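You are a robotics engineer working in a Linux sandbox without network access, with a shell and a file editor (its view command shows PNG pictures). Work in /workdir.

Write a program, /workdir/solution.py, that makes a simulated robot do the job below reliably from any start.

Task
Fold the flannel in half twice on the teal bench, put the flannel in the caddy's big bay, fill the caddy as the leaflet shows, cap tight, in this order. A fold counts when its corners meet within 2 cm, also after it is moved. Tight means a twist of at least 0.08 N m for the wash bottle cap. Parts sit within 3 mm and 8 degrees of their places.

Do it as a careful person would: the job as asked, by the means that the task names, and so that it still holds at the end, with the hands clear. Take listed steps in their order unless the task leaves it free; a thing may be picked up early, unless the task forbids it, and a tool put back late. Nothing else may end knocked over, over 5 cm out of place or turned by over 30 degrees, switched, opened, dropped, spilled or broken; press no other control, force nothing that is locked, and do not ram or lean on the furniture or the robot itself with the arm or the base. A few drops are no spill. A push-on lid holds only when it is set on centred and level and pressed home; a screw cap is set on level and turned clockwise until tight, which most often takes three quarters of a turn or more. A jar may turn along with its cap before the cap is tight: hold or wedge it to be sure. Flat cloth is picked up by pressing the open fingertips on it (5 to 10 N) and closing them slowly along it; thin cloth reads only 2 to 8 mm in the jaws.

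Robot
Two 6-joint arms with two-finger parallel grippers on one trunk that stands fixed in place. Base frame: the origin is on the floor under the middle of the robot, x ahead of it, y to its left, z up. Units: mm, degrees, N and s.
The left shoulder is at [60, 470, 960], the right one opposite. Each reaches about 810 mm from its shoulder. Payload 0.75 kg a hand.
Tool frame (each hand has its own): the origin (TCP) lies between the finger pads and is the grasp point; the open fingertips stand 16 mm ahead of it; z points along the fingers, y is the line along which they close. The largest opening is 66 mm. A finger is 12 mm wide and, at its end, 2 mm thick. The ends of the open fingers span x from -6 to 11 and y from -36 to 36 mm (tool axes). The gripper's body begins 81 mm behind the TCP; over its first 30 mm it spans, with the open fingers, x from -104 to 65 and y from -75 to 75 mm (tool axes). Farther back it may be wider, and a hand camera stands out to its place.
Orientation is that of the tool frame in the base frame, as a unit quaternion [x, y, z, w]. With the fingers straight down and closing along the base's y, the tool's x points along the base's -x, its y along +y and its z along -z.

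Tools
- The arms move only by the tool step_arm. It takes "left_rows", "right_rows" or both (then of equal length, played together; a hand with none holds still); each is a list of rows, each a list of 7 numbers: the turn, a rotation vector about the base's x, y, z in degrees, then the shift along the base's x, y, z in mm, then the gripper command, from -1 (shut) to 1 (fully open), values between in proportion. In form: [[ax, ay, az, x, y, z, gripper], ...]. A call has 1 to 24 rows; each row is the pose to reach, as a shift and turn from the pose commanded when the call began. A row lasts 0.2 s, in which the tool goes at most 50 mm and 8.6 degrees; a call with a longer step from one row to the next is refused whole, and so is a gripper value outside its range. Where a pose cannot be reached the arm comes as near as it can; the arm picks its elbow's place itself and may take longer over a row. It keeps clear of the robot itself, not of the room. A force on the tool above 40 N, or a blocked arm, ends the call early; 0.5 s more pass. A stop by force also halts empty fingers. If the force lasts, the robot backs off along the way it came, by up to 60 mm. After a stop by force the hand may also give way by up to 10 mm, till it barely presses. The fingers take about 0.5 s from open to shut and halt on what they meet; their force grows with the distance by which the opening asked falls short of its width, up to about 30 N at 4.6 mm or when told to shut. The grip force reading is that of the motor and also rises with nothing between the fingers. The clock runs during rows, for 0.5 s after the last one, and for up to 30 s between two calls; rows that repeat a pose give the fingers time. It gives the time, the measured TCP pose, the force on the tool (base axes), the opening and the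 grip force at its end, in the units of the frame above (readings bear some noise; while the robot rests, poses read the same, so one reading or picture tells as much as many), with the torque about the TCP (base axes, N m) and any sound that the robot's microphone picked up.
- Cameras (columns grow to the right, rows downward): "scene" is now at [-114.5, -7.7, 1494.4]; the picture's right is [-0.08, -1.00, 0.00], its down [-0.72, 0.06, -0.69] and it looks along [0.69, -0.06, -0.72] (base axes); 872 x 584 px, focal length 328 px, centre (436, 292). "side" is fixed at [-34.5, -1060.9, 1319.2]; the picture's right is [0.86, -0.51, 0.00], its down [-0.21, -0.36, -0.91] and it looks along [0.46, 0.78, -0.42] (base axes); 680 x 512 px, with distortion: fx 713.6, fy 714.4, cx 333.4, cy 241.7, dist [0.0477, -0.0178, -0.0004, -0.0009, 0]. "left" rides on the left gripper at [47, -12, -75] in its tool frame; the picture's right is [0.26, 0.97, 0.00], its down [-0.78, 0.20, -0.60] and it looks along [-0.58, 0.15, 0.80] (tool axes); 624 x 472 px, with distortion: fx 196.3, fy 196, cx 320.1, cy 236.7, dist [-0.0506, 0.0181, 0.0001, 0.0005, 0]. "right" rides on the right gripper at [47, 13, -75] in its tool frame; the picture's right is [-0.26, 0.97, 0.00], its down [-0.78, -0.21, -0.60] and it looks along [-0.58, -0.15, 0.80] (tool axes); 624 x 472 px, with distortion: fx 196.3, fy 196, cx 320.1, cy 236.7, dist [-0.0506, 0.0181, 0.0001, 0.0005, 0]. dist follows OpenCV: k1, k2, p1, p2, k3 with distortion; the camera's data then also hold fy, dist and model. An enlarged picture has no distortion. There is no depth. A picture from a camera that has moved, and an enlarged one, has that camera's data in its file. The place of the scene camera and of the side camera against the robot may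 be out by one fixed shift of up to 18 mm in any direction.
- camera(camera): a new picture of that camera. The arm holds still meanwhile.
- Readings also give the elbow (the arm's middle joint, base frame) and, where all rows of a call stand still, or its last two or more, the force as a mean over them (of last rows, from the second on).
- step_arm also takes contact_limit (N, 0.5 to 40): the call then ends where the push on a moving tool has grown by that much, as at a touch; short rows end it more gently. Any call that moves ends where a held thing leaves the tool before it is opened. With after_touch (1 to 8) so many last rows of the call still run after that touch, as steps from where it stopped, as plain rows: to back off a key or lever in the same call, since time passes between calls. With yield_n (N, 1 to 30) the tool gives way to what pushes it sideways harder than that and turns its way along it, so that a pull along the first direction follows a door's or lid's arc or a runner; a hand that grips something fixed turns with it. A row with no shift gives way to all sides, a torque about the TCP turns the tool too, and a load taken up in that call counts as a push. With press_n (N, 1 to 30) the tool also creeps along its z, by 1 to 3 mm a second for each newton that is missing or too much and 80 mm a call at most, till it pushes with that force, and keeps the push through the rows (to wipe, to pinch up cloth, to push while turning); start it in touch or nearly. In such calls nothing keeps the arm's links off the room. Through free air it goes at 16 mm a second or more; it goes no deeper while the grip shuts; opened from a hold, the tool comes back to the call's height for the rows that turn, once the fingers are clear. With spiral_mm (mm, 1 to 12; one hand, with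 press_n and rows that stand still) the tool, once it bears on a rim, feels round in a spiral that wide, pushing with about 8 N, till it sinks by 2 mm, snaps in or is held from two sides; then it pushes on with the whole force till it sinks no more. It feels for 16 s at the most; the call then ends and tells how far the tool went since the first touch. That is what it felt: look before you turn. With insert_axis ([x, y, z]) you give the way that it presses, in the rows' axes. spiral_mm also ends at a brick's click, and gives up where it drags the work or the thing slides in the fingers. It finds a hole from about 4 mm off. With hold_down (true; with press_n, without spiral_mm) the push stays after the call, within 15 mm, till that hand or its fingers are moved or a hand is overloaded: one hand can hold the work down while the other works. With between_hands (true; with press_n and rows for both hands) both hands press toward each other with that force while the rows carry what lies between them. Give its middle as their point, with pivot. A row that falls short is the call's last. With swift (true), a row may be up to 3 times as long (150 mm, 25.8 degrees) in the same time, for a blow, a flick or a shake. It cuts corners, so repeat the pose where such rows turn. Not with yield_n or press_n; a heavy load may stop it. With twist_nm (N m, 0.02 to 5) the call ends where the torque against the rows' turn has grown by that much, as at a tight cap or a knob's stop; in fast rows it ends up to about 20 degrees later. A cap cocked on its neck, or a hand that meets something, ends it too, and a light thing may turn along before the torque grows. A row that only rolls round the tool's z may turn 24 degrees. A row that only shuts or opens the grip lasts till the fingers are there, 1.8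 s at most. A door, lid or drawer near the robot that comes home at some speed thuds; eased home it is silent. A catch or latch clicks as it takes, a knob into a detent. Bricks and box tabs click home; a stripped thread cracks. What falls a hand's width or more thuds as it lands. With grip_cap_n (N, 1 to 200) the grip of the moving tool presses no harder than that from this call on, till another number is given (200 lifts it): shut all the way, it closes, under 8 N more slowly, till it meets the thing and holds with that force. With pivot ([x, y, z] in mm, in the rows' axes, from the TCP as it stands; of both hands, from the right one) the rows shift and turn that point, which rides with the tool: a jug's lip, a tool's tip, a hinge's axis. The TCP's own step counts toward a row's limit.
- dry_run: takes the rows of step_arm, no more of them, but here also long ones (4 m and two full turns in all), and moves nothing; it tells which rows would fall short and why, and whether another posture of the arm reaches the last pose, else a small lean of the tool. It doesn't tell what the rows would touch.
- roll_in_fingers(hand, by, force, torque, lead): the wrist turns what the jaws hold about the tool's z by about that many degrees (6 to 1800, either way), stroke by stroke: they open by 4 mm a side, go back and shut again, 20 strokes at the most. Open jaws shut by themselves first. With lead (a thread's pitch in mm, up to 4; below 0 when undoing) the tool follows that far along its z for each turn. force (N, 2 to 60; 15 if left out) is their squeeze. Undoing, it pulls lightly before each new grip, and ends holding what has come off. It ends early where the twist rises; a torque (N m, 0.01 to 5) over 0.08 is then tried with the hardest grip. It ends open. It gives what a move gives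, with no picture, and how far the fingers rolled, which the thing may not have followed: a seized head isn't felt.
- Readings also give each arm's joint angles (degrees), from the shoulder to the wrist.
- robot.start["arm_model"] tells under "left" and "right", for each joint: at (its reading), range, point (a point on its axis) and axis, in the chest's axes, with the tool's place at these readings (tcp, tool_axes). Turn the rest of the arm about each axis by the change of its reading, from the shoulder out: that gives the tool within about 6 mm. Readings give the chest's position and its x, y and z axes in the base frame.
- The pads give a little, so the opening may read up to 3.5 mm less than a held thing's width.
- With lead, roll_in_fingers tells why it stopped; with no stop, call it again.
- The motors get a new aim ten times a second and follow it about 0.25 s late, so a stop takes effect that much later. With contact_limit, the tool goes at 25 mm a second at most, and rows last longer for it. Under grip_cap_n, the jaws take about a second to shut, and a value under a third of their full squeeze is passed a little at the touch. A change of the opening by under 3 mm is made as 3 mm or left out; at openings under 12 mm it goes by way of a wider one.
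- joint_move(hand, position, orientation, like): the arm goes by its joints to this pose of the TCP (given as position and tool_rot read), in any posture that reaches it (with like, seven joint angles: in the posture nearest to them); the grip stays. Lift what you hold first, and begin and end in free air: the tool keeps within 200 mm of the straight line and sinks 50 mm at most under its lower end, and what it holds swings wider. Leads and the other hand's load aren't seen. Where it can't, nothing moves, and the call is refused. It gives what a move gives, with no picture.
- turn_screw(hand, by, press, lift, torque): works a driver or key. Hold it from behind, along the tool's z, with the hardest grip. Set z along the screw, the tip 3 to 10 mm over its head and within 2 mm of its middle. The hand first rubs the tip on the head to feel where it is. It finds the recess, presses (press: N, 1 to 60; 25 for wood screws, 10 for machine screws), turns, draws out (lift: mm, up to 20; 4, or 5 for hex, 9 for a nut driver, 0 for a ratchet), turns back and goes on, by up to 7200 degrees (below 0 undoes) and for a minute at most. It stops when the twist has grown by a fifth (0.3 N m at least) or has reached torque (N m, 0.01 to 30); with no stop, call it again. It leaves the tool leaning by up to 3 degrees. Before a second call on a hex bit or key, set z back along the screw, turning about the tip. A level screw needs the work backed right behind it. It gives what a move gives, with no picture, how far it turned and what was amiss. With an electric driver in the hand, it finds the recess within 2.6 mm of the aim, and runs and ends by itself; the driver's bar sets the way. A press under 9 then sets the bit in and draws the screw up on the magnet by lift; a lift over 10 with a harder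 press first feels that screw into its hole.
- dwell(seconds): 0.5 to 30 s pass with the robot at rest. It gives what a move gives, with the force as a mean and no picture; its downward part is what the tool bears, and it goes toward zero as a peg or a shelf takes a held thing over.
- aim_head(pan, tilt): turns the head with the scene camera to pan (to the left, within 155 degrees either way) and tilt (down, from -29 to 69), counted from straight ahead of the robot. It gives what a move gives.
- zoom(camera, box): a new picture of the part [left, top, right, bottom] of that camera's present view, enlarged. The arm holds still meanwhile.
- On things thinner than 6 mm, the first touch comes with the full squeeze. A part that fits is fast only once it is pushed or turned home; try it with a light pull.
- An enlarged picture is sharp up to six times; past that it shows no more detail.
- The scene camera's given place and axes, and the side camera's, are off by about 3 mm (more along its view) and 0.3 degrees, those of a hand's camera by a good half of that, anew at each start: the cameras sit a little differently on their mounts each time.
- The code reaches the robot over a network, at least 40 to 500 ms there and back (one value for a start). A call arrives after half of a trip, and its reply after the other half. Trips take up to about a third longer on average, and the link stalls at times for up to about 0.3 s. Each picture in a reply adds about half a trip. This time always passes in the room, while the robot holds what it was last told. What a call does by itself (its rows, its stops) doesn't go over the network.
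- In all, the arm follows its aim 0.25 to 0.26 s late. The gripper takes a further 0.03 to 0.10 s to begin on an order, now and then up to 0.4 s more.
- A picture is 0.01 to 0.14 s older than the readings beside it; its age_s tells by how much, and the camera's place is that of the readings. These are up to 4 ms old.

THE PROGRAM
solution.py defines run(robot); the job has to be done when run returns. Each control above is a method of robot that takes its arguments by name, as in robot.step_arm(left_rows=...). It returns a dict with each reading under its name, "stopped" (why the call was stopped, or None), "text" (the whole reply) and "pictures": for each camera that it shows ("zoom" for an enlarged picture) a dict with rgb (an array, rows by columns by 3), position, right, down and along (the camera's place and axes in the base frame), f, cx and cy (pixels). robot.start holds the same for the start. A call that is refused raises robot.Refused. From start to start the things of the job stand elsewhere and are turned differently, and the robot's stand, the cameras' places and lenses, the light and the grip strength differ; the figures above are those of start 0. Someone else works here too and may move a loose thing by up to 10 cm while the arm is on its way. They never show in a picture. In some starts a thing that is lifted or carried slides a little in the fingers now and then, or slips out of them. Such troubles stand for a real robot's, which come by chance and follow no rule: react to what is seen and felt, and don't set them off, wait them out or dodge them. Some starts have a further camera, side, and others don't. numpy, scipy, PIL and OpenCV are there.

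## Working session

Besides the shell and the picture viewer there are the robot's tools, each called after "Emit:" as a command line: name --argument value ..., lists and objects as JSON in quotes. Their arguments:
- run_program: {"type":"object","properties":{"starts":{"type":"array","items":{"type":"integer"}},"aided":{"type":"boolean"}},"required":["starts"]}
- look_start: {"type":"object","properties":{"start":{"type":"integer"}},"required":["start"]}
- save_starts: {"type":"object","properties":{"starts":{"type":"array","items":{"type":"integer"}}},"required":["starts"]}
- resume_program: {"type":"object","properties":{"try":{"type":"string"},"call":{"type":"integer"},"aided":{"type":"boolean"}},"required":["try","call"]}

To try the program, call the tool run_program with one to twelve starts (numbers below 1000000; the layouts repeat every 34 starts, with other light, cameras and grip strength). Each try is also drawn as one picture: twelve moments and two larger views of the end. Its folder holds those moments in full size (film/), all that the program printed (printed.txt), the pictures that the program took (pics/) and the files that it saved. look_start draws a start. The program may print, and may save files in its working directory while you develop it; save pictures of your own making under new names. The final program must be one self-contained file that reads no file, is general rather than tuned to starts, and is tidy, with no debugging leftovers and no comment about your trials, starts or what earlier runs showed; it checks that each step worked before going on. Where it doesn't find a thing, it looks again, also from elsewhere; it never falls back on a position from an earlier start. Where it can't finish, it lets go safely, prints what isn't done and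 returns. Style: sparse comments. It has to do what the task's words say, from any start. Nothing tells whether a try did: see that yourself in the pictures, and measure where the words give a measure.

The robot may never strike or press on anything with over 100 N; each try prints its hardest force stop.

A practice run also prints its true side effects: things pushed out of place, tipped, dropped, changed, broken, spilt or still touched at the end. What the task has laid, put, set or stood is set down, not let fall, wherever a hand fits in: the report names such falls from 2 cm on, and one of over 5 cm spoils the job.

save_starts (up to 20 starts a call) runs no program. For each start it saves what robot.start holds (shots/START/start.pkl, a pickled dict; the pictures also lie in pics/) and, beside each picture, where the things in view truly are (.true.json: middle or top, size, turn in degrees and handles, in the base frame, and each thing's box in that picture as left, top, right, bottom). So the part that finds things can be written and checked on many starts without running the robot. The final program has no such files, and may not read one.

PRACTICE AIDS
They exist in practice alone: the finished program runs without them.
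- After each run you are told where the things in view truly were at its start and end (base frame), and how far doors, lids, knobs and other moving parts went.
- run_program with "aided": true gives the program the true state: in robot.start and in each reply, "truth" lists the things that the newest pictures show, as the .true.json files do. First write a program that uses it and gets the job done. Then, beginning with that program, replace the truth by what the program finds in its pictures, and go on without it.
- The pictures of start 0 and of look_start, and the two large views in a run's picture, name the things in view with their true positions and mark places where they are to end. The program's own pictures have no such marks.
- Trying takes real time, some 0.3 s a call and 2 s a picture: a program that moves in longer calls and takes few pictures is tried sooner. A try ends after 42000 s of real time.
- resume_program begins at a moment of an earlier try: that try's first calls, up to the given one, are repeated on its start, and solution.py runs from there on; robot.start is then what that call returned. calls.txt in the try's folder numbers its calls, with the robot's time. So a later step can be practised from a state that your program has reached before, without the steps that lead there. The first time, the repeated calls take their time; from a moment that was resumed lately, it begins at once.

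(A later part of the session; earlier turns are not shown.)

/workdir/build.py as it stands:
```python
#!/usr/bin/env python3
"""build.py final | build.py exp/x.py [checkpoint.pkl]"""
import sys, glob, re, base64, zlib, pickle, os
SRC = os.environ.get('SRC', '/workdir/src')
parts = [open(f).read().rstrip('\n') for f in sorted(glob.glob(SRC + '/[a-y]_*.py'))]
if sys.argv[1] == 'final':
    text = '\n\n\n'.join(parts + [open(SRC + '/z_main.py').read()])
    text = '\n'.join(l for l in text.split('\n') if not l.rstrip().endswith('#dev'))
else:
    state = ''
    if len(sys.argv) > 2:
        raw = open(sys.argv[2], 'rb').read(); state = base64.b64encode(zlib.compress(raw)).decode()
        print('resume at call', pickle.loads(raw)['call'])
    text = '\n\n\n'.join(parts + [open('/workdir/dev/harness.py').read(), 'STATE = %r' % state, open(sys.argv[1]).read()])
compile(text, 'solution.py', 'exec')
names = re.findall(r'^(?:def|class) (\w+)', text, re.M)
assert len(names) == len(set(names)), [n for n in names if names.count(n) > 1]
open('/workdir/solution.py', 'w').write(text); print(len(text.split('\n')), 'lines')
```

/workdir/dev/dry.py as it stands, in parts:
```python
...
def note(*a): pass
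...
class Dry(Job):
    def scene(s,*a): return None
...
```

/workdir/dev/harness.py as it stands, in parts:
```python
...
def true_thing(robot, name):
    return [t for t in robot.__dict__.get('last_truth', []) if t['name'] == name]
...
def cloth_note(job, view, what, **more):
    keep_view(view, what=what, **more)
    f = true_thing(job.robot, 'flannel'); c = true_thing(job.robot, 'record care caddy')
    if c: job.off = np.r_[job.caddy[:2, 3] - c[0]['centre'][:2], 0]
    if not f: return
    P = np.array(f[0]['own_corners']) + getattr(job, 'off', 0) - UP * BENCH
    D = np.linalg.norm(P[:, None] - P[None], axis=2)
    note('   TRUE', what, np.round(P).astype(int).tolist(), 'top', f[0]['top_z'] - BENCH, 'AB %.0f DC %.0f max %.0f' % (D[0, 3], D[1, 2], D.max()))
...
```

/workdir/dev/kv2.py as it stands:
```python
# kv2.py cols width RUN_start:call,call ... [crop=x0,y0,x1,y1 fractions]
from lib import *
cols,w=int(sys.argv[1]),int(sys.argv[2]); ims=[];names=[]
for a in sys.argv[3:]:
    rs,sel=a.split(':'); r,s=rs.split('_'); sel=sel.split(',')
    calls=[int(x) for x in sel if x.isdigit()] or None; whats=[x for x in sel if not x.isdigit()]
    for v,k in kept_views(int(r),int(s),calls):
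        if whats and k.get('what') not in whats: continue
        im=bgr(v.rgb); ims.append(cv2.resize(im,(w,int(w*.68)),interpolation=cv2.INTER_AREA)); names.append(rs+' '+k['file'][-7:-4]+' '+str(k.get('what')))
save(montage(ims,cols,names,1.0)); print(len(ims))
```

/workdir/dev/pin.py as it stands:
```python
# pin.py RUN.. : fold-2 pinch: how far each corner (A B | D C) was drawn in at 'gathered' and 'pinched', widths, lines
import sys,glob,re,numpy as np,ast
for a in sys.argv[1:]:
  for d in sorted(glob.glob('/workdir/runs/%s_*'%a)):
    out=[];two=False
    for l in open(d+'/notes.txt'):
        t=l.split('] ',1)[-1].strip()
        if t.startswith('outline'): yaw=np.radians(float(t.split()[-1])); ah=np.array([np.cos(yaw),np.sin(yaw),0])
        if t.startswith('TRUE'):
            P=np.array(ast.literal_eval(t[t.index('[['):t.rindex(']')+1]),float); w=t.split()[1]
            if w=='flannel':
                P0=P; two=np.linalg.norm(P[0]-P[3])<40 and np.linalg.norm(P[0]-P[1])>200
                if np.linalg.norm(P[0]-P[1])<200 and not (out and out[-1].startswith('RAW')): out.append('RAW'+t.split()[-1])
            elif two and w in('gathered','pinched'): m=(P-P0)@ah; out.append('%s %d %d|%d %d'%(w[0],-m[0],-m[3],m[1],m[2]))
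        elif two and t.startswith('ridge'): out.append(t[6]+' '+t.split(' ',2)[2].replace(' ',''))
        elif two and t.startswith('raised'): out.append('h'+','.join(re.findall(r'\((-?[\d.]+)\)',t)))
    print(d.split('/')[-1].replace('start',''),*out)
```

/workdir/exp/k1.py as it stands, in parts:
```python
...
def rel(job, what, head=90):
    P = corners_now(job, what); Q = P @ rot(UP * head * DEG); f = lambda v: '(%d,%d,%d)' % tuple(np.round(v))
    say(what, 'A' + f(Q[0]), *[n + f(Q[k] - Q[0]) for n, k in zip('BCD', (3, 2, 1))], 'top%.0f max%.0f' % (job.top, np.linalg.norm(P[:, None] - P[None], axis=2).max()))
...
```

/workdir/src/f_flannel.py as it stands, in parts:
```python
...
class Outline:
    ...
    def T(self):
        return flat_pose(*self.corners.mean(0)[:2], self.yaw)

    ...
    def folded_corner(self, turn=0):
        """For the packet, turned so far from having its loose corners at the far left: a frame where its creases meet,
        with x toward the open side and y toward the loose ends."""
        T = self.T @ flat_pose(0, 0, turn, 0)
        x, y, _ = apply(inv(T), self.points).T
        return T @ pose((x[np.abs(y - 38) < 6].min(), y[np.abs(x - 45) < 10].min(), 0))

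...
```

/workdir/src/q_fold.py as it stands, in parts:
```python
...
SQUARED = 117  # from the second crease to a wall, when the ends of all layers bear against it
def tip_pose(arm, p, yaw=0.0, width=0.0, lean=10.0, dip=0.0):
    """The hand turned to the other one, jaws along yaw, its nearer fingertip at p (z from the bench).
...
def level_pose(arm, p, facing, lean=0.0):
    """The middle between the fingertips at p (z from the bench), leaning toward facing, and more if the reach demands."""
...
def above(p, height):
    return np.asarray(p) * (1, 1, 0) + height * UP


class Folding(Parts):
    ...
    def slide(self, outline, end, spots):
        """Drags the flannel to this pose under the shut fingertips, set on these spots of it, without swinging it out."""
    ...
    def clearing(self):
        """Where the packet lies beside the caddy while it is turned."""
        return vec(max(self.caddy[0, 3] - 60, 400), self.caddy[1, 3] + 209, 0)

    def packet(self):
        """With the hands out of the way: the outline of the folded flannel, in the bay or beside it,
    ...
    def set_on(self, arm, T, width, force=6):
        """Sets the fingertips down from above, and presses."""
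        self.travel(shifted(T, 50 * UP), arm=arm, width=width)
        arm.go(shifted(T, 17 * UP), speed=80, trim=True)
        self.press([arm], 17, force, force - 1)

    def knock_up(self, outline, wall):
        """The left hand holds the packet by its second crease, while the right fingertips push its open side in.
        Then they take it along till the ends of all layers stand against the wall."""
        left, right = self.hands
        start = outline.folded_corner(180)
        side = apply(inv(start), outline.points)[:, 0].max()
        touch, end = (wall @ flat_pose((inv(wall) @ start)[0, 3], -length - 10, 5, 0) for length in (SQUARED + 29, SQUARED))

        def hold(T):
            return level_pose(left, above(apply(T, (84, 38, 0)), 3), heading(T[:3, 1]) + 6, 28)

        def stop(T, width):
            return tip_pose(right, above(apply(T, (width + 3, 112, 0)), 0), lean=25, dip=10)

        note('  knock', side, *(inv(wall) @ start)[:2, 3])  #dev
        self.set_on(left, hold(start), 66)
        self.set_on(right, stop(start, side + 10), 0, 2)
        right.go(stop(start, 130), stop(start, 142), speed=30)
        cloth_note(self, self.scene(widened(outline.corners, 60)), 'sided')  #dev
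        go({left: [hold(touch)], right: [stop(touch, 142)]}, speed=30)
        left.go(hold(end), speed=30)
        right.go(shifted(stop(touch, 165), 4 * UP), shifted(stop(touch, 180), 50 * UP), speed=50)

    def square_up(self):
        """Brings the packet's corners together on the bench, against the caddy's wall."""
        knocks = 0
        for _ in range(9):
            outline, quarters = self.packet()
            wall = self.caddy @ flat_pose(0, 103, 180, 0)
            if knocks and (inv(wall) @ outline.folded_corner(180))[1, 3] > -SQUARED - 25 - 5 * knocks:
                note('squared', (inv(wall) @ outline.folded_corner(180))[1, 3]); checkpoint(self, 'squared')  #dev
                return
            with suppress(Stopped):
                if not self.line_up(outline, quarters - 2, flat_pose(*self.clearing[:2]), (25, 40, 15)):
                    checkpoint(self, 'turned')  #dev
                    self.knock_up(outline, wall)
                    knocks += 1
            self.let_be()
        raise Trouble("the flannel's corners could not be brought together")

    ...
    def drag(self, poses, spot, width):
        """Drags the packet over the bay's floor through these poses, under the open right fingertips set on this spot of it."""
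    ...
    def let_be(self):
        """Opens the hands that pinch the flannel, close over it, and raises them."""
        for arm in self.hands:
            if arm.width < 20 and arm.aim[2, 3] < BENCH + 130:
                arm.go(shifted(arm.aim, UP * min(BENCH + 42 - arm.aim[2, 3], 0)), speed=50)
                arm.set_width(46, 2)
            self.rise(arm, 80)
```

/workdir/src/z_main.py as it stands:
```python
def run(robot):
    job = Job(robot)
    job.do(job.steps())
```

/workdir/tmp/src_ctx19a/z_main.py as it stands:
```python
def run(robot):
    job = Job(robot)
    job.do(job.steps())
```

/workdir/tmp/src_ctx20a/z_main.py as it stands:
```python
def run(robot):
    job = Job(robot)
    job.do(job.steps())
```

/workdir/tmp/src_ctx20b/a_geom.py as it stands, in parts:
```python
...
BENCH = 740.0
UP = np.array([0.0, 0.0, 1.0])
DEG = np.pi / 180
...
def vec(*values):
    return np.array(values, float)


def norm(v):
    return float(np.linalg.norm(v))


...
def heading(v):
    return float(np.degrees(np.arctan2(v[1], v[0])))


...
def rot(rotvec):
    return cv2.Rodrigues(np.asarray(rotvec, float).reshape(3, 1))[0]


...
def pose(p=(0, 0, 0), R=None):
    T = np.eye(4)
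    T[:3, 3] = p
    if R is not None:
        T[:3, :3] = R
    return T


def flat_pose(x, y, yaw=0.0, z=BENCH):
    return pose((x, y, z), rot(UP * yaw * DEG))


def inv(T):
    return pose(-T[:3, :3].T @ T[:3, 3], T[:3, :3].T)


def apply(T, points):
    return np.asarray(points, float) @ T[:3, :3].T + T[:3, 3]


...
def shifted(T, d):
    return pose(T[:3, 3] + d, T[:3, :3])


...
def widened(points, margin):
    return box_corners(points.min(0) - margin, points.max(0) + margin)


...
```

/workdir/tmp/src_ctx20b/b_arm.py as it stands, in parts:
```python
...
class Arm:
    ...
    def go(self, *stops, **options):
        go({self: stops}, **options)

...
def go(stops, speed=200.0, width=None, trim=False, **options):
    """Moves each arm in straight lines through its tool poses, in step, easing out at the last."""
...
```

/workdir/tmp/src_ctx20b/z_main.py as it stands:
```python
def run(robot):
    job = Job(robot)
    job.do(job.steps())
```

Emit:
run_program --starts '[1,28,5,13,3,2]' --aided true

```text
start 1: the program ran to its end; ended at 594 s after 274 calls; force stops 0; side effects: none; picture: runs/156_start1/film.png
truly, at the start (base frame, mm): flannel middle [464.0, 303.0, 741.0], its own corners [[309.0, 461.0, 741.0], [306.0, 159.0, 741.0], [610.0, 150.0, 741.0], [613.0, 453.0, 743.0]], 100% lying open; teal bench top [570.0, 130.0, 740.0], turned -90.0 degrees; caddy's big bay top [501.0, -20.0, 748.0], turned -90.0 degrees; velvet record brush middle [295.0, -239.0, 758.0], turned -92.0 degrees; record wash bottle middle [713.0, -272.0, 780.0], turned -80.0 degrees; record weight middle [364.0, -228.0, 758.0], turned 132.0 degrees; spindle adapter middle [444.0, -363.0, 749.0], turned 64.0 degrees; spindle adapter middle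 [470.0, -269.0, 749.0], turned 37.0 degrees; stylus brush middle [531.0, -256.0, 760.0], turned 161.0 degrees; wash bottle cap middle [359.0, -161.0, 749.0], turned -168.0 degrees; brush stand middle [545.0, -185.0, 749.0], turned 180.0 degrees; record care caddy middle [435.0, -20.0, 761.0], turned -90.0 degrees
truly, at the end (base frame, mm): flannel middle [521.0, 9.0, 753.0], its own corners [[593.0, 71.0, 749.0], [588.0, 76.0, 753.0], [582.0, 76.0, 751.0], [593.0, 76.0, 749.0]], 27% lying open; teal bench top [570.0, 130.0, 740.0], turned -90.0 degrees; caddy's big bay top [501.0, -20.0, 748.0], turned -90.0 degrees; velvet record brush middle [295.0, -239.0, 758.0], turned -92.0 degrees; record wash bottle middle [713.0, -272.0, 780.0], turned -80.0 degrees; record weight middle [364.0, -228.0, 758.0], turned 132.0 degrees; spindle adapter middle [444.0, -363.0, 749.0], turned 64.0 degrees; spindle adapter middle [470.0, -269.0, 749.0], turned 37.0 degrees; stylus brush middle [531.0, -256.0, 760.0], turned 161.0 degrees; wash bottle cap middle [359.0, -161.0, 749.0], turned -168.0 degrees

start 28: the program ran to its end; ended at 522 s after 258 calls; force stops 0; side effects: none; picture: runs/156_start28/film.png
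truly, at the start (base frame, mm): flannel middle [492.0, 115.0, 741.0], its own corners [[315.0, 249.0, 741.0], [357.0, -50.0, 741.0], [658.0, -14.0, 741.0], [617.0, 285.0, 743.0]], 100% lying open; teal bench top [620.0, -20.0, 740.0], turned -90.0 degrees; caddy's big bay top [551.0, -170.0, 748.0], turned -90.0 degrees; velvet record brush middle [347.0, -338.0, 758.0], turned -91.0 degrees; record wash bottle middle [290.0, -314.0, 780.0], turned -92.0 degrees; record weight middle [469.0, -522.0, 758.0], turned 115.0 degrees; spindle adapter middle [569.0, -467.0, 749.0], turned 72.0 degrees; spindle adapter middle [639.0, -419.0, 749.0], turned 13.0 degrees; stylus brush middle [496.0, -316.0, 760.0], turned 131.0 degrees; wash bottle cap middle [448.0, -422.0, 749.0], turned 84.0 degrees; record care caddy middle [485.0, -170.0, 761.0], turned -90.0 degrees; brush stand middle [595.0, -335.0, 749.0], turned -180.0 degrees
truly, at the end (base frame, mm): flannel middle [574.0, -134.0, 756.0], its own corners [[643.0, -81.0, 749.0], [643.0, -76.0, 751.0], [643.0, -74.0, 749.0], [635.0, -74.0, 749.0]], 24% lying open; teal bench top [620.0, -20.0, 740.0], turned -90.0 degrees; caddy's big bay top [552.0, -170.0, 748.0], turned -90.0 degrees; velvet record brush middle [347.0, -338.0, 758.0], turned -91.0 degrees; record wash bottle middle [290.0, -314.0, 780.0], turned -92.0 degrees; record weight middle [469.0, -522.0, 758.0], turned 115.0 degrees; spindle adapter middle [569.0, -467.0, 749.0], turned 72.0 degrees; spindle adapter middle [639.0, -419.0, 749.0], turned 13.0 degrees; stylus brush middle [496.0, -316.0, 760.0], turned 131.0 degrees; wash bottle cap middle [448.0, -422.0, 749.0], turned 84.0 degrees; brush stand middle [595.0, -335.0, 749.0], turned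 -180.0 degrees; record care caddy middle [485.0, -170.0, 761.0], turned -90.0 degrees

start 5: the program ran to its end; ended at 493 s after 240 calls; force stops 0; side effects: none; picture: runs/156_start5/film.png
truly, at the start (base frame, mm): flannel middle [511.0, 173.0, 741.0], its own corners [[325.0, 294.0, 741.0], [388.0, -1.0, 741.0], [686.0, 56.0, 741.0], [624.0, 352.0, 743.0]], 100% lying open; teal bench top [670.0, -20.0, 740.0], turned -90.0 degrees; caddy's big bay top [601.0, -170.0, 748.0], turned -90.0 degrees; velvet record brush middle [376.0, -417.0, 758.0], turned 109.0 degrees; record wash bottle middle [774.0, -379.0, 780.0], turned -127.0 degrees; record weight middle [617.0, -405.0, 758.0], turned -59.0 degrees; spindle adapter middle [705.0, -390.0, 749.0], turned -115.0 degrees; spindle adapter middle [484.0, -492.0, 749.0], turned -58.0 degrees; stylus brush middle [503.0, -429.0, 760.0], turned -48.0 degrees; wash bottle cap middle [541.0, -359.0, 749.0], turned -131.0 degrees; record care caddy middle [535.0, -170.0, 761.0], turned -90.0 degrees
truly, at the end (base frame, mm): flannel middle [621.0, -142.0, 753.0], its own corners [[693.0, -94.0, 749.0], [689.0, -74.0, 750.0], [689.0, -75.0, 749.0], [691.0, -78.0, 754.0]], 26% lying open; teal bench top [670.0, -20.0, 740.0], turned -90.0 degrees; caddy's big bay top [601.0, -170.0, 748.0], turned -90.0 degrees; velvet record brush middle [376.0, -417.0, 758.0], turned 109.0 degrees; record wash bottle middle [774.0, -379.0, 780.0], turned -127.0 degrees; record weight middle [617.0, -405.0, 758.0], turned -59.0 degrees; spindle adapter middle [705.0, -390.0, 749.0], turned -115.0 degrees; spindle adapter middle [484.0, -492.0, 749.0], turned -58.0 degrees; stylus brush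 middle [503.0, -429.0, 760.0], turned -48.0 degrees; wash bottle cap middle [541.0, -359.0, 749.0], turned -131.0 degrees; brush stand middle [645.0, -335.0, 749.0], turned -180.0 degrees; record care caddy middle [535.0, -170.0, 761.0], turned -90.0 degrees

start 13: the program ran to its end; ended at 565 s after 275 calls; force stops 0; side effects: none; picture: runs/156_start13/film.png
truly, at the start (base frame, mm): flannel middle [407.0, 221.0, 741.0], its own corners [[224.0, 346.0, 741.0], [281.0, 50.0, 741.0], [580.0, 100.0, 741.0], [523.0, 397.0, 743.0]], 100% lying open; teal bench top [520.0, 80.0, 740.0], turned -90.0 degrees; caddy's big bay top [451.0, -70.0, 748.0], turned -90.0 degrees; velvet record brush middle [253.0, -323.0, 758.0], turned 102.0 degrees; record wash bottle middle [326.0, -277.0, 780.0], turned -84.0 degrees; record weight middle [357.0, -422.0, 758.0], turned 125.0 degrees; spindle adapter middle [404.0, -323.0, 749.0], turned 5.0 degrees; spindle adapter middle [646.0, -256.0, 749.0], turned -81.0 degrees; stylus brush middle [387.0, -259.0, 760.0], turned 34.0 degrees; wash bottle cap middle [611.0, -397.0, 749.0], turned 51.0 degrees; brush stand middle [495.0, -235.0, 749.0], turned 180.0 degrees; record care caddy middle [385.0, -70.0, 761.0], turned -90.0 degrees; leaflet middle [683.0, 13.0, 873.0], turned -87.0 degrees
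truly, at the end (base frame, mm): flannel middle [472.0, -41.0, 754.0], its own corners [[543.0, 10.0, 752.0], [542.0, 26.0, 751.0], [542.0, 26.0, 749.0], [537.0, 11.0, 749.0]], 26% lying open; teal bench top [520.0, 80.0, 740.0], turned -90.0 degrees; caddy's big bay top [451.0, -70.0, 748.0], turned -90.0 degrees; velvet record brush middle [253.0, -323.0, 758.0], turned 102.0 degrees; record wash bottle middle [326.0, -277.0, 780.0], turned -84.0 degrees; record weight middle [357.0, -422.0, 758.0], turned 125.0 degrees; spindle adapter middle [404.0, -323.0, 749.0], turned 5.0 degrees; spindle adapter middle [646.0, -256.0, 749.0], turned -81.0 degrees; stylus brush middle [387.0, -259.0, 760.0], turned 34.0 degrees; wash bottle cap middle [611.0, -397.0, 749.0], turned 51.0 degrees; brush stand middle [495.0, -235.0, 749.0], turned 180.0 degrees

start 3: the program ran to its end; ended at 510 s after 246 calls; force stops 0; side effects: none; picture: runs/156_start3/film.png
truly, at the start (base frame, mm): flannel middle [491.0, 261.0, 741.0], its own corners [[360.0, 440.0, 741.0], [314.0, 141.0, 741.0], [613.0, 89.0, 741.0], [659.0, 388.0, 743.0]], 100% lying open; teal bench top [620.0, 80.0, 740.0], turned -90.0 degrees; caddy's big bay top [551.0, -70.0, 748.0], turned -90.0 degrees; velvet record brush middle [344.0, -290.0, 758.0], turned 174.0 degrees; record wash bottle middle [439.0, -342.0, 780.0], turned -13.0 degrees; record weight middle [504.0, -406.0, 758.0], turned -84.0 degrees; spindle adapter middle [714.0, -255.0, 749.0], turned 42.0 degrees; spindle adapter middle [501.0, -245.0, 749.0], turned -79.0 degrees; stylus brush middle [508.0, -315.0, 760.0], turned -99.0 degrees; wash bottle cap middle [394.0, -219.0, 749.0], turned 13.0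 degrees; brush stand middle [595.0, -235.0, 749.0], turned 180.0 degrees; record care caddy middle [485.0, -70.0, 761.0], turned -90.0 degrees
truly, at the end (base frame, mm): flannel middle [574.0, -42.0, 754.0], its own corners [[643.0, 17.0, 749.0], [643.0, 24.0, 754.0], [638.0, 26.0, 750.0], [636.0, 26.0, 749.0]], 25% lying open; teal bench top [620.0, 80.0, 740.0], turned -90.0 degrees; caddy's big bay top [551.0, -70.0, 748.0], turned -90.0 degrees; velvet record brush middle [344.0, -290.0, 758.0], turned 174.0 degrees; record wash bottle middle [439.0, -342.0, 780.0], turned -13.0 degrees; record weight middle [504.0, -406.0, 758.0], turned -84.0 degrees; spindle adapter middle [714.0, -255.0, 749.0], turned 42.0 degrees; spindle adapter middle [501.0, -245.0, 749.0], turned -79.0 degrees; stylus brush middle [508.0, -315.0, 760.0], turned -99.0 degrees; wash bottle cap middle [394.0, -219.0, 749.0], turned 13.0 degrees; brush stand middle [595.0, -235.0, 749.0], turned 180.0 degrees

start 2: the program ran to its end; ended at 535 s after 252 calls; force stops 0; side effects: none; picture: runs/156_start2/film.png
truly, at the start (base frame, mm): flannel middle [479.0, 171.0, 741.0], its own corners [[301.0, 303.0, 741.0], [347.0, 6.0, 741.0], [647.0, 44.0, 741.0], [602.0, 343.0, 743.0]], 100% lying open; teal bench top [570.0, 30.0, 740.0], turned -90.0 degrees; caddy's big bay top [501.0, -120.0, 748.0], turned -90.0 degrees; velvet record brush middle [469.0, -365.0, 758.0], turned 143.0 degrees; record wash bottle middle [564.0, -380.0, 780.0], turned 85.0 degrees; record weight middle [645.0, -340.0, 758.0], turned 82.0 degrees; spindle adapter middle [305.0, -300.0, 749.0], turned -61.0 degrees; spindle adapter middle [351.0, -424.0, 749.0],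 turned -62.0 degrees; stylus brush middle [466.0, -280.0, 760.0], turned -121.0 degrees; wash bottle cap middle [417.0, -254.0, 749.0], turned 8.0 degrees; record care caddy middle [435.0, -120.0, 761.0], turned -90.0 degrees; brush stand middle [545.0, -285.0, 749.0], turned 180.0 degrees
truly, at the end (base frame, mm): flannel middle [525.0, -98.0, 754.0], its own corners [[595.0, -38.0, 749.0], [593.0, -38.0, 761.0], [579.0, -33.0, 749.0], [594.0, -34.0, 749.0]], 25% lying open; teal bench top [570.0, 30.0, 740.0], turned -90.0 degrees; caddy's big bay top [502.0, -128.0, 748.0], turned -91.0 degrees; velvet record brush middle [469.0, -365.0, 758.0], turned 143.0 degrees; record wash bottle middle [564.0, -380.0, 780.0], turned 85.0 degrees; record weight middle [645.0, -340.0, 758.0], turned 82.0 degrees; spindle adapter middle [305.0, -300.0, 749.0], turned -61.0 degrees; spindle adapter middle [351.0, -424.0, 749.0], turned -62.0 degrees; stylus brush middle [466.0, -280.0, 760.0], turned -121.0 degrees; wash bottle cap middle [417.0, -254.0, 749.0], turned 8.0 degrees; brush stand middle [545.0, -285.0, 749.0], turned 180.0 degrees; record care caddy middle [435.0, -126.0, 761.0], turned -91.0 degrees
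```

```bash
cd /workdir/dev; python3 pin.py 156; python3 pk.py 156
```

```text
156_1 g 18 17|15 16 h2.0,0.4 p 14 14|17 17 l 3.80[-43.7,46.5] r 3.50[None,39.7] RAW30
156_13 g 17 14|12 12 h1.7,0.8 p 16 12|14 15 l 3.10[-44.7,46.5] r 2.00[-45.2,44.2] RAW22
156_2 g 10 9|11 12 h4.3,1.2 p 18 15|12 13 l 3.30[-46.2,43.7] r 2.20[-43.5,47.8] RAW29
156_28 g 9 10|12 13 h3.4,-0.2 p 13 12|13 13 l 3.80[-48.0,44.7] r 2.10[-48.8,None] RAW23
156_3 g 15 11|21 19 h1.4,0.5 p 12 11|21 21 l 3.60[-40.0,50.2] r 2.50[None,None] RAW34
156_5 g 15 15|18 17 h2.9,0.6 p 14 12|19 18 l 3.40[-41.2,48.0] r 3.10[-43.7,45.3] RAW22
156_start1 fAB12DC4max305 fAB13DC5max305 fAB17DC6max30  STOPPED stop
  126 q3 y-2 154x158 7,15 15,26 14,20 t27 m30 s 
  146 q2 y3 184x152 8,16 15,25 14,19 t30 m30 s  K(171,-36,-179)
  167 q2 y6 178x139 1,8 3,17 2,13 t26 m17 s  squared -137
  168 q2 y6 178x139 1,8 3,17 2,13 t26 m17 s 
  185 q1 y1 150x169 14,11 21,21 20,14 t25 m30 s 
  206 q0 y0 156x142 14,13 20,22 18,16 t17 m30 s 
  226 q0 y-5 153x144 14,12 20,22 19,16 t17 m30 s  X
  254 q0 y-6 151x152 10,11 11,21 8,14 t30 m24 s  K(147,-157,-156)
  263 q0 y1 162x143 3,5 4,15 4,10 t26 m16 s  K(141,-140,-140)
  274 q0 y1 161x141 5,0 5,11 5,5 t26 m12 s  stowed [-138
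156_start13 fAB11DC2max304 fAB13DC4max304 fAB21DC5max22  STOPPED stop
  109 q3 y2 163x155 10,19 18,11 14,10 t22 m22 s 
  127 q2 y-1 167x152 10,19 18,12 13,13 t21 m22 s  K(164,-98,-178)
  147 q2 y3 172x133 0,12 0,5 0,8 t25 m12 s  squared -129
  148 q2 y3 171x133 0,12 0,5 0,8 t25 m12 s 
  166 q1 y7 156x154 13,14 20,8 20,9 t21 m22 s 
  184 q0 y2 145x158 13,18 19,9 19,11 t20 m23 s 
  202 q0 y-7 145x159 12,18 20,10 20,12 t20 m23 s  X
  220 q0 y-5 156x143 12,17 19,10 18,11 t21 m22 s  X
  247 q0 y-0 155x163 10,17 27,14 18,12 t44 m30 s  K(153,-163,-163)
  256 q0 y3 168x144 2,12 2,5 11,4 t39 m31 s 
  265 q0 y4 158x161 11,12 29,8 21,6 t37 m30 s  K(148,-161,-165)
  275 q0 y-2 159x142 1,6 16,2 16,2 t37 m16 s  stowed [-146
156_start2 fAB12DC4max305 fAB12DC4max304 fAB18DC8max29 
  107 q3 y3 159x159 9,15 17,23 16,15 t32 m29 s 
  124 q2 y-1 177x152 9,16 18,24 14,17 t28 m30 s  K(166,-43,-173)
  144 q2 y6 179x135 0,9 2,17 1,13 t28 m17 s  squared -133
  145 q2 y6 179x135 0,9 2,17 1,13 t28 m17 s 
  163 q1 y1 160x160 14,13 23,19 20,14 t27 m30 s 
  183 q0 y-0 156x146 15,15 23,23 21,17 t22 m33 s 
  200 q0 y-3 154x144 14,14 23,21 21,16 t21 m31 s  STOPPED stop X
  234 q0 y-3 153x155 5,17 4,30 -7,22 t43 m38 s  K(154,-169,-144)
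  243 q0 y-1 159x145 2,5 3,20 -2,7 t32 m20 s  K(139,-148,-140)
  252 q0 y-3 160x143 4,1 4,16 0,2 t34 m19 s  stowed [-145
156_start28 fAB12DC4max305 fAB12DC6max303 fAB19DC3max23  STOPPED stop
  99 q3 y3 163x150 12,15 21,-6 21,-4 t29 m23 s 
  117 q2 y-1 153x159 13,16 22,-4 22,-2 t29 m22 s  K(154,-12,-185)
  137 q2 y7 163x146 1,16 0,-5 2,-2 t33 m21 s  squared -134
  138 q2 y7 163x147 1,16 0,-5 2,-2 t33 m21 s 
  157 q1 y6 160x152 14,18 20,-7 23,-4 t21 m26 s 
  174 q0 y3 153x168 14,17 20,-6 21,-4 t20 m24 s 
  193 q0 y-6 154x168 14,17 20,-6 21,-3 t19 m24 s  X
  211 q0 y-4 154x166 14,17 21,-6 21,-3 t20 m25 s  X
  238 q0 y2 157x162 14,16 20,-8 17,-7 t25 m24 s  K(151,-171,-164)
  247 q0 y2 166x141 4,15 3,2 0,0 t37 m15 s  K(142,-145,-143)
  258 q0 y2 169x138 7,8 7,0 5,0 t41 m11 s  stowed [-141
156_start3 fAB12DC6max305 fAB12DC6max306 fAB22DC18max34  STOPPED stop
  115 q3 y1 160x150 10,19 19,28 17,10 t30 m34 s 
  132 q2 y-2 154x152 9,19 17,27 18,15 t27 m32 s  K(154,-12,-172)
  155 q2 y5 158x141 0,14 2,21 1,9 t27 m21 s  squared -135
  156 q2 y5 157x141 0,14 2,21 1,9 t27 m21 s 
  173 q1 y5 153x148 5,20 17,26 16,13 t27 m30 s 
  190 q0 y0 154x145 6,21 16,23 15,11 t28 m28 s 
  209 q0 y-5 154x151 7,20 17,22 15,9 t24 m28 s  X
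  236 q0 y-2 153x156 5,19 6,14 1,4 t35 m20 s  K(148,-171,-162)
  246 q0 y-3 157x142 9,8 9,6 7,0 t36 m11 s  stowed [-147
156_start5 fAB13DC4max305 fAB12DC5max306 fAB10DC4max22 
  110 q3 y3 158x152 6,8 18,13 17,10 t26 m22 s 
  128 q2 y2 164x151 7,8 17,14 18,11 t24 m22 s  K(162,-9,-182)
  151 q2 y5 167x138 2,8 3,12 4,10 t29 m12 s  squared -130
  152 q2 y5 167x138 2,8 3,12 4,10 t29 m12 s 
  170 q1 y4 147x155 5,7 21,15 23,14 t22 m27 s 
  188 q0 y-3 169x154 15,17 32,28 34,30 t23 m45 s 
  205 q0 y-3 168x155 15,17 31,28 33,29 t23 m44 s  X
  230 q0 y1 171x157 18,15 28,23 29,22 t28 m36 s  K(146,-159,-169)
  240 q0 y0 169x145 16,2 19,4 20,4 t29 m20 s  stowed [-135
```

```bash
cd /workdir/dev; cat > mid.py <<'EOF'
# mid.py RUN what head : offsets (along, side, z) at the named moments
import sys,glob,re,numpy as np,ast
for d in sorted(glob.glob('/workdir/runs/%s_*'%sys.argv[1])):
    for l in open(d+'/notes.txt'):
        if 'TRUE '+sys.argv[2] in l:
            P=np.array(ast.literal_eval(l[l.index('[['):l.rindex(']')+1]),float); h=np.radians(float(sys.argv[3])); c,s=np.cos(h),np.sin(h)
            Q=(P-P[0])@np.array([[c,-s,0],[s,c,0],[0,0,1]]); print(d.split('start')[-1],l.split()[0][1:],'A',P[0].astype(int).tolist(),' '.join('%d,%d,%d'%tuple(Q[k].round()) for k in (3,2,1)))
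EOF
python3 mid.py 156 sided -90; python3 mid.py 156 dragged 90; grep -h -B3 -A2 "STOP " ../runs/156_start2/notes.txt | cut -c1-200; python3 kv2.py 4 420 156_3:132,sided,155 156_28:137 156_13:256,275 156_5:170,188,240 156_2:234,252 156_28:258| tail -1
```

```text
1 155 A [334, 127, 1] 10,4,1 16,10,1 15,5,2
13 135 A [332, 88, 1] 9,6,0 17,0,1 14,2,3
2 132 A [333, 36, 2] 8,3,1 16,9,-1 14,4,0
28 125 A [355, -13, 1] 12,16,0 21,-4,0 22,-2,2
3 143 A [348, 92, 1] 8,11,1 16,18,0 17,5,0
5 139 A [403, -20, 1] 8,4,1 19,8,0 20,6,1
1 259 A [592, 75, 9] 3,5,0 4,15,1 4,10,5
1 270 A [592, 74, 9] 4,0,0 5,11,1 5,5,4
13 252 A [532, 28, 9] 0,12,0 1,5,2 12,6,31
13 261 A [513, -5, 9] 10,13,0 27,10,0 21,7,1
13 271 A [534, 15, 12] 0,6,-3 14,1,-3 14,0,-1
2 239 A [595, -30, 9] 2,5,0 3,20,1 3,7,16
2 248 A [595, -32, 9] 4,1,0 5,16,0 2,2,14
28 243 A [638, -78, 9] 3,15,0 3,2,0 0,0,2
28 254 A [638, -82, 9] 7,7,0 7,0,0 5,0,3
3 242 A [636, 24, 9] 8,7,0 9,5,1 7,0,5
5 236 A [688, -95, 9] 17,2,5 19,4,0 21,4,1
[204 447s]   press [('left', '4.5 push 6.0 f 3.6', array([-4.4,  4.2])), ('right', '2.0 push 6.0 f 2.6', array([-5.6, -4.9]))]
[205 448s]   press [('left', '4.6 push 8.4 f 4.7', array([-3.5,  3.2])), ('right', '1.8 push 9.4 f 4.4', array([-8.2, -8.1]))]
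[206 449s]   press [('left', '4.7 push 9.7 f 3.3', array([-1. ,  0.4])), ('right', '1.7 push 11.0 f 4.2', array([2. , 2.9]))]
[207 451s] STOP stopped in row 5 (right hand): the held thing left the tool; the commanded pose is now the measured one
[207 451s] STOPPED stopped in row 5 (right hand): the held thing left the tool; the commanded pose is now the measured one
[208 452s]   press [('right', '1.6 push 6.0 f 3.4', array([1.5, 0.9]))]
9
```

View /workdir/tmp/a.png

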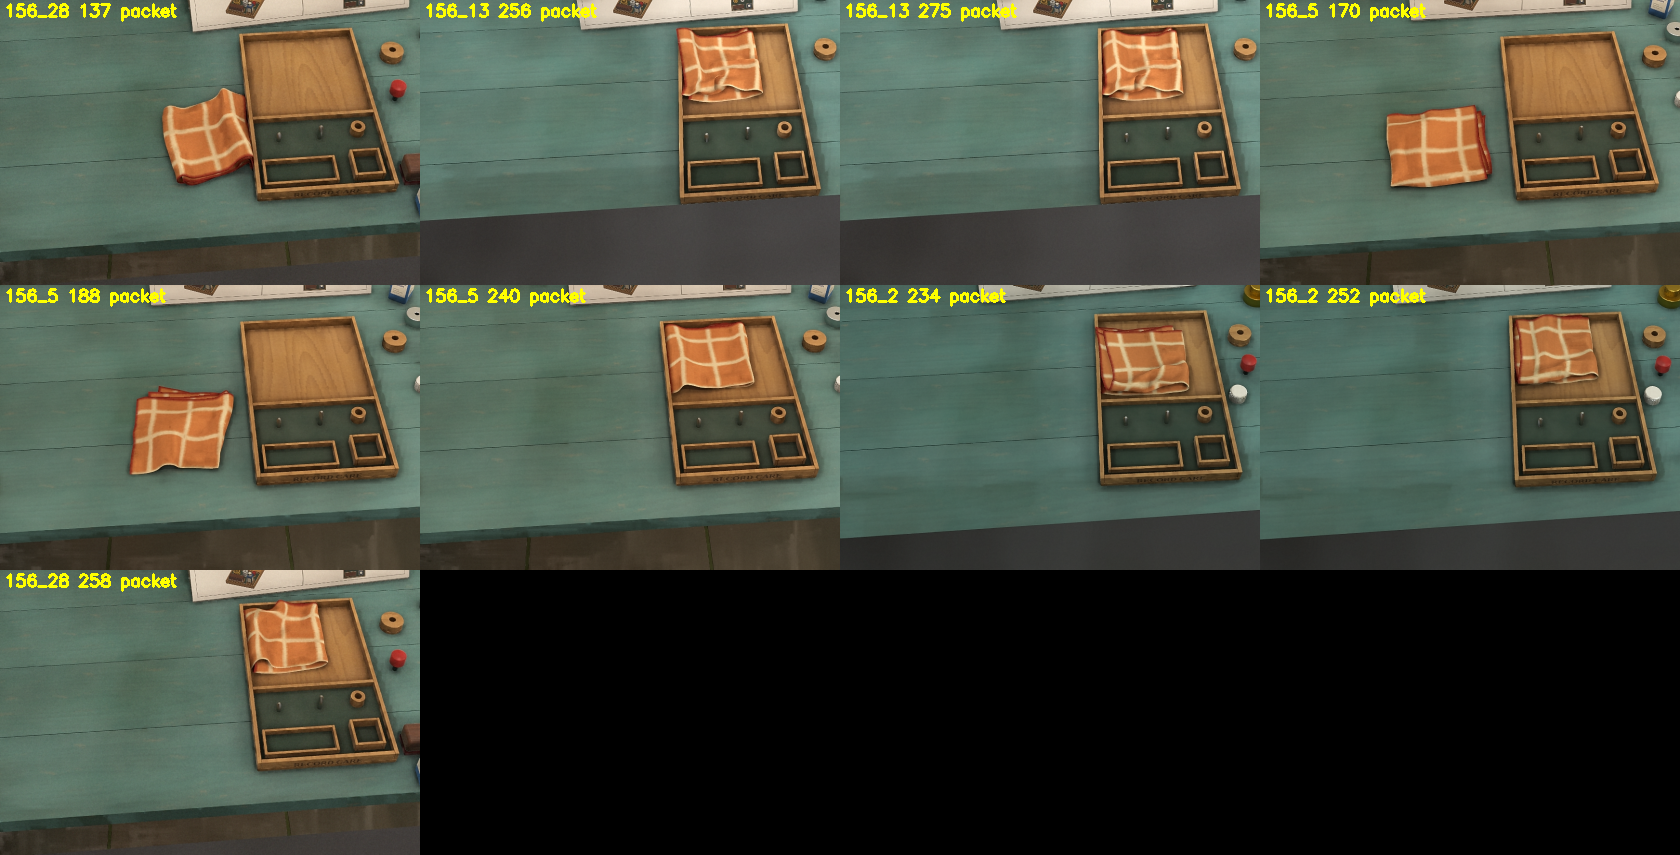

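```bash
cd /workdir; cat > exp/h3_base.py <<'EOF'
def say(*a):
    note(*a); print(*a)
def offs(job, head, fresh=False):
    if fresh: job.scene(widened(apply(job.caddy, [(10, 100, 0)]), 250))
    f = true_thing(job.robot, 'flannel')[0]; P = np.array(f['own_corners']); Q = (P - P[0]) @ rot(UP * head * DEG)
    z = np.ptp(P[:, 2])
    return ' '.join('%d,%d' % tuple(Q[k, :2].round()) for k in (3, 2, 1)) + (' z%d' % z if z > 6 else '') + ' m%.0f' % np.linalg.norm(P[:, None] - P[None], axis=2).max()
def variant(job, name, legs, row=112):
    """legs: (crease distance or None, yaw or None, finger depth relative to the rule)"""
    o = job.packet()[0]; before = offs(job, o.yaw - 90); L, R = job.hands; wall = job.caddy @ flat_pose(0, 103, 180, 0)
    start = o.folded_corner(180); side = apply(inv(start), o.points)[:, 0].max(); d = min(128, side - 36); x0, y0 = (inv(wall) @ start @ pose((120, 0, 0)))[:2, 3]
    frame = lambda n, yaw: wall @ flat_pose(x0, y0 if n is None else -n, o.yaw if yaw is None else yaw, 0) @ pose((-120, 0, 0))
    hold = lambda T: level_pose(L, above(apply(T, (84, 38, 0)), 3), heading(T[:3, 1]) + 6, 28)
    def stop(T, w):
        p = apply(inv(wall) @ T, (w + 3, row, 0)); p[1] = min(p[1], -28)
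        return tip_pose(R, above(apply(wall, p), 0), lean=25, dip=10)
    job.set_on(L, hold(start), 66); job.set_on(R, stop(start, side + 10), 0, 2)
    go({L: [hold(frame(n, yaw)) for n, yaw, e in legs], R: [stop(frame(n, yaw), d + e) for n, yaw, e in legs]}, speed=30)
    held = offs(job, -90, True)
    R.go(shifted(R.aim, vec(-25, 0, 4)), shifted(R.aim, vec(-40, 0, 50)), speed=50); job.let_be()
    o = job.packet()[0]; say(name, 'side%d' % side, before, '>', held.split()[-1], '>', offs(job, -90))
    job.slide(o, flat_pose(*job.clearing[:2]), {L: vec(30, 45, 0), R: vec(-45, -10, 0)})
EOF
cat > /tmp/v.py <<'EOF'
def experiment(self):
    N = None
    variant(self, 'b', [(N, N, 0), (140, 3, 0), (120, 3, 0)])
    variant(self, 'c', [(N, N, -6), (N, N, 8), (150, 0, 8), (120, 0, -8)])
    variant(self, 'd', [(N, 14, 30), (N, 14, 0), (140, 14, 4), (120, 14, 4)])
    variant(self, 'e', [(N, N, 0), (122, 3, 6), (160, 3, 6), (160, 3, -4), (122, 3, 4)])
    variant(self, 'f', [(N, -8, 30), (N, -8, 0), (140, -8, 4), (120, -8, 4)])
EOF
cat exp/h3_base.py /tmp/v.py > exp/k1.py; ./build.py exp/k1.py runs/156_start3/ck_turned.pkl
```

```text
resume at call 132
2293 lines
```

Emit:
resume_program --try "156_start3" --call 132 --aided true

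```text
start 3: the program ran to its end; ended at 623 s after 152 calls; force stops 0; side effects: none; picture: runs/157_start3/film.png
truly, at the start (base frame, mm): flannel middle [491.0, 261.0, 741.0], its own corners [[360.0, 440.0, 741.0], [314.0, 141.0, 741.0], [613.0, 89.0, 741.0], [659.0, 388.0, 743.0]], 100% lying open; teal bench top [620.0, 80.0, 740.0], turned -90.0 degrees; caddy's big bay top [551.0, -70.0, 748.0], turned -90.0 degrees; velvet record brush middle [344.0, -290.0, 758.0], turned 174.0 degrees; record wash bottle middle [439.0, -342.0, 780.0], turned -13.0 degrees; record weight middle [504.0, -406.0, 758.0], turned -84.0 degrees; spindle adapter middle [714.0, -255.0, 749.0], turned 42.0 degrees; spindle adapter middle [501.0, -245.0, 749.0], turned -79.0 degrees; stylus brush middle [508.0, -315.0, 760.0], turned -99.0 degrees; wash bottle cap middle [394.0, -219.0, 749.0], turned 13.0 degrees; brush stand middle [595.0, -235.0, 749.0], turned 180.0 degrees; record care caddy middle [485.0, -70.0, 761.0], turned -90.0 degrees
truly, at the end (base frame, mm): flannel middle [430.0, 135.0, 745.0], its own corners [[360.0, 75.0, 741.0], [364.0, 62.0, 742.0], [367.0, 60.0, 741.0], [372.0, 65.0, 741.0]], 25% lying open; teal bench top [620.0, 80.0, 740.0], turned -90.0 degrees; caddy's big bay top [551.0, -70.0, 748.0], turned -90.0 degrees; velvet record brush middle [344.0, -290.0, 758.0], turned 174.0 degrees; record wash bottle middle [439.0, -342.0, 780.0], turned -13.0 degrees; record weight middle [504.0, -406.0, 758.0], turned -84.0 degrees; spindle adapter middle [714.0, -255.0, 749.0], turned 42.0 degrees; spindle adapter middle [501.0, -245.0, 749.0], turned -79.0 degrees; stylus brush middle [508.0, -315.0, 760.0],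 turned -99.0 degrees; wash bottle cap middle [394.0, -219.0, 749.0], turned 13.0 degrees; record care caddy middle [485.0, -70.0, 761.0], turned -90.0 degrees; leaflet middle [834.0, 62.0, 873.0], turned -85.0 degrees; brush stand middle [595.0, -235.0, 749.0], turned 180.0 degrees
b side153 9,19 17,27 18,15 m32 > m16 > 8,5 9,11 9,4 m14
c side151 11,7 24,13 23,3 m27 > m17 > 8,6 10,4 10,4 m11
d side151 11,6 20,5 20,3 m21 > m13 > 3,10 5,10 5,11 m12
e side151 12,8 20,6 21,5 m21 > m7 > -1,7 -1,5 0,5 m7
f side151 10,8 15,7 14,5 m16 > m8 > 0,8 2,6 2,5 m8
```

```bash
cd /workdir; ./build.py exp/k1.py runs/156_start28/ck_turned.pkl
```

```text
resume at call 117
2293 lines
```

Emit:
resume_program --try "156_start28" --call 117 --aided true

```text
start 28: the program ran to its end; ended at 576 s after 150 calls; force stops 0; side effects: none; picture: runs/158_start28/film.png
truly, at the start (base frame, mm): flannel middle [492.0, 115.0, 741.0], its own corners [[315.0, 249.0, 741.0], [357.0, -50.0, 741.0], [658.0, -14.0, 741.0], [617.0, 285.0, 743.0]], 100% lying open; teal bench top [620.0, -20.0, 740.0], turned -90.0 degrees; caddy's big bay top [551.0, -170.0, 748.0], turned -90.0 degrees; velvet record brush middle [347.0, -338.0, 758.0], turned -91.0 degrees; record wash bottle middle [290.0, -314.0, 780.0], turned -92.0 degrees; record weight middle [469.0, -522.0, 758.0], turned 115.0 degrees; spindle adapter middle [569.0, -467.0, 749.0], turned 72.0 degrees; spindle adapter middle [639.0, -419.0, 749.0], turned 13.0 degrees; stylus brush middle [496.0, -316.0, 760.0], turned 131.0 degrees; wash bottle cap middle [448.0, -422.0, 749.0], turned 84.0 degrees; record care caddy middle [485.0, -170.0, 761.0], turned -90.0 degrees; brush stand middle [595.0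, -335.0, 749.0], turned -180.0 degrees
truly, at the end (base frame, mm): flannel middle [428.0, 25.0, 745.0], its own corners [[356.0, -25.0, 741.0], [350.0, -34.0, 744.0], [349.0, -41.0, 741.0], [364.0, -38.0, 741.0]], 27% lying open; teal bench top [620.0, -20.0, 740.0], turned -90.0 degrees; caddy's big bay top [552.0, -170.0, 748.0], turned -90.0 degrees; velvet record brush middle [347.0, -338.0, 758.0], turned -91.0 degrees; record wash bottle middle [290.0, -314.0, 780.0], turned -92.0 degrees; record weight middle [469.0, -522.0, 758.0], turned 115.0 degrees; spindle adapter middle [569.0, -467.0, 749.0], turned 72.0 degrees; spindle adapter middle [639.0, -419.0, 749.0], turned 13.0 degrees; stylus brush middle [496.0, -316.0, 760.0], turned 131.0 degrees; wash bottle cap middle [448.0, -422.0, 749.0], turned 84.0 degrees; record care caddy middle [485.0, -170.0, 761.0], turned -90.0 degrees; brush stand middle [595.0, -335.0, 749.0], turned -180.0 degrees; leaflet middle [797.0, -185.0, 873.0], turned -85.0 degrees
b side153 13,16 22,-4 22,-2 m22 > m19 > 0,12 -1,-8 0,-8 m20
c side156 2,11 7,-8 6,-8 m20 > m18 > 0,8 2,-9 2,-5 m17
d side156 4,10 14,-8 12,-6 m21 > m18 > 8,7 8,-4 8,-2 m11
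e side153 13,7 20,-7 16,-9 m21 > m13 > 4,8 5,-4 3,-5 m13
f side155 11,7 19,-6 13,-7 m20 > m13 > 6,11 5,-4 6,-3 m15
```

```bash
cd /workdir; cd dev; cat > /tmp/e.py <<'EOF'
p='/workdir/src/q_fold.py'; s=open(p).read()
a=s.index("    def knock_up(self, outline, wall):"); b=s.index("    def square_up(self):")
s=s[:a]+'''    def knock_up(self, outline, wall):
        """The left hand holds the packet by its second crease. In turns, the right fingertips push its open side in,
        and both take it along till the ends of all layers stand against the wall."""
        left, right = self.hands
        start = outline.folded_corner(180)
        side = apply(inv(start), outline.points)[:, 0].max()
        narrow, along = min(124, side - 40), apply(inv(wall) @ start, (120, 0, 0))[0]
        near, away = (wall @ flat_pose(along, -length, 4, 0) @ pose((-120, 0, 0)) for length in (SQUARED, SQUARED + 42))
        stops = [(start, narrow), (start, narrow + 10), (near, narrow + 8), (away, narrow + 8)]
        stops += [(away, narrow - 2), (away, narrow + 8), (near, narrow + 6)]

        def hold(T):
            return level_pose(left, above(apply(T, (84, 38, 0)), 3), heading(T[:3, 1]) + 6, 28)

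        def finger(T, width, height=0):
            p = np.minimum(apply(inv(wall) @ T, (width + 3, 112, 0)), (np.inf, -28, 0))
            return tip_pose(right, above(apply(wall, p), height), lean=25, dip=10)

        note('  knock', side, *(inv(wall) @ start)[:2, 3])  #dev
        self.set_on(left, hold(start), 66)
        self.set_on(right, finger(start, side + 10), 0, 2)
        go({left: [hold(T) for T, _ in stops], right: [finger(*stop) for stop in stops]}, speed=30)
        cloth_note(self, self.scene(widened(outline.corners, 90)), 'sided')  #dev
        right.go(finger(near, narrow + 32, 4), finger(near, narrow + 46, 50), speed=50)

'''+s[b:]
open(p,'w').write(s)
EOF
python3 - < /tmp/e.py; cd ..; cat > exp/h4_base.py <<'EOF'
def bay_variant(job, name, stops, spot=(84, 42, 0)):
    o = job.packet()[0]; before = offs(job, o.yaw + 90); corner = job.bay @ pose((92, 97, 0)); start = o.folded_corner()
    side, length, _ = apply(inv(start), o.points).max(0)
    job.drag([start] + [corner @ flat_pose(-x, -(y or length + 14), t, 0) for x, y, t in [(175, 0, 0)] + stops], spot, 66)
    o = job.packet()[0]; f = true_thing(job.robot, 'flannel')[0]
    say(name, '%dx%d' % (side, length), before, '>', offs(job, 90), 't%d' % (f['top_z'] - BENCH), (inv(corner) @ o.folded_corner())[:2, 3].round())
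    job.drag([o.folded_corner(), corner @ pose((-168, -165, 0))], (76, 85, 0), 50)
EOF
cat > /tmp/v.py <<'EOF'
def experiment(self):
    bay_variant(self, 'a', [(130, 0, -2), (156, 0, 0), (152, 123, 2), (140, 123, 0)])
    bay_variant(self, 'b', [(130, 0, -2), (156, 0, 0), (150, 123, 2), (150, 160, 0), (128, 160, -2), (154, 160, 0), (148, 123, 2)])
    bay_variant(self, 'c', [(130, 0, -2), (152, 0, 0), (148, 128, 2)])
EOF
cat exp/h3_base.py exp/h4_base.py /tmp/v.py > exp/k1.py; ./build.py exp/k1.py runs/156_start5/ck_inside.pkl; grep CHECKPOINT runs/156_start{2,13}/notes.txt | grep inside
```

```text
resume at call 230
2299 lines
runs/156_start2/notes.txt:[234 496s] CHECKPOINT inside
runs/156_start2/notes.txt:[243 516s] CHECKPOINT inside+
runs/156_start13/notes.txt:[247 509s] CHECKPOINT inside
runs/156_start13/notes.txt:[265 545s] CHECKPOINT inside+
```

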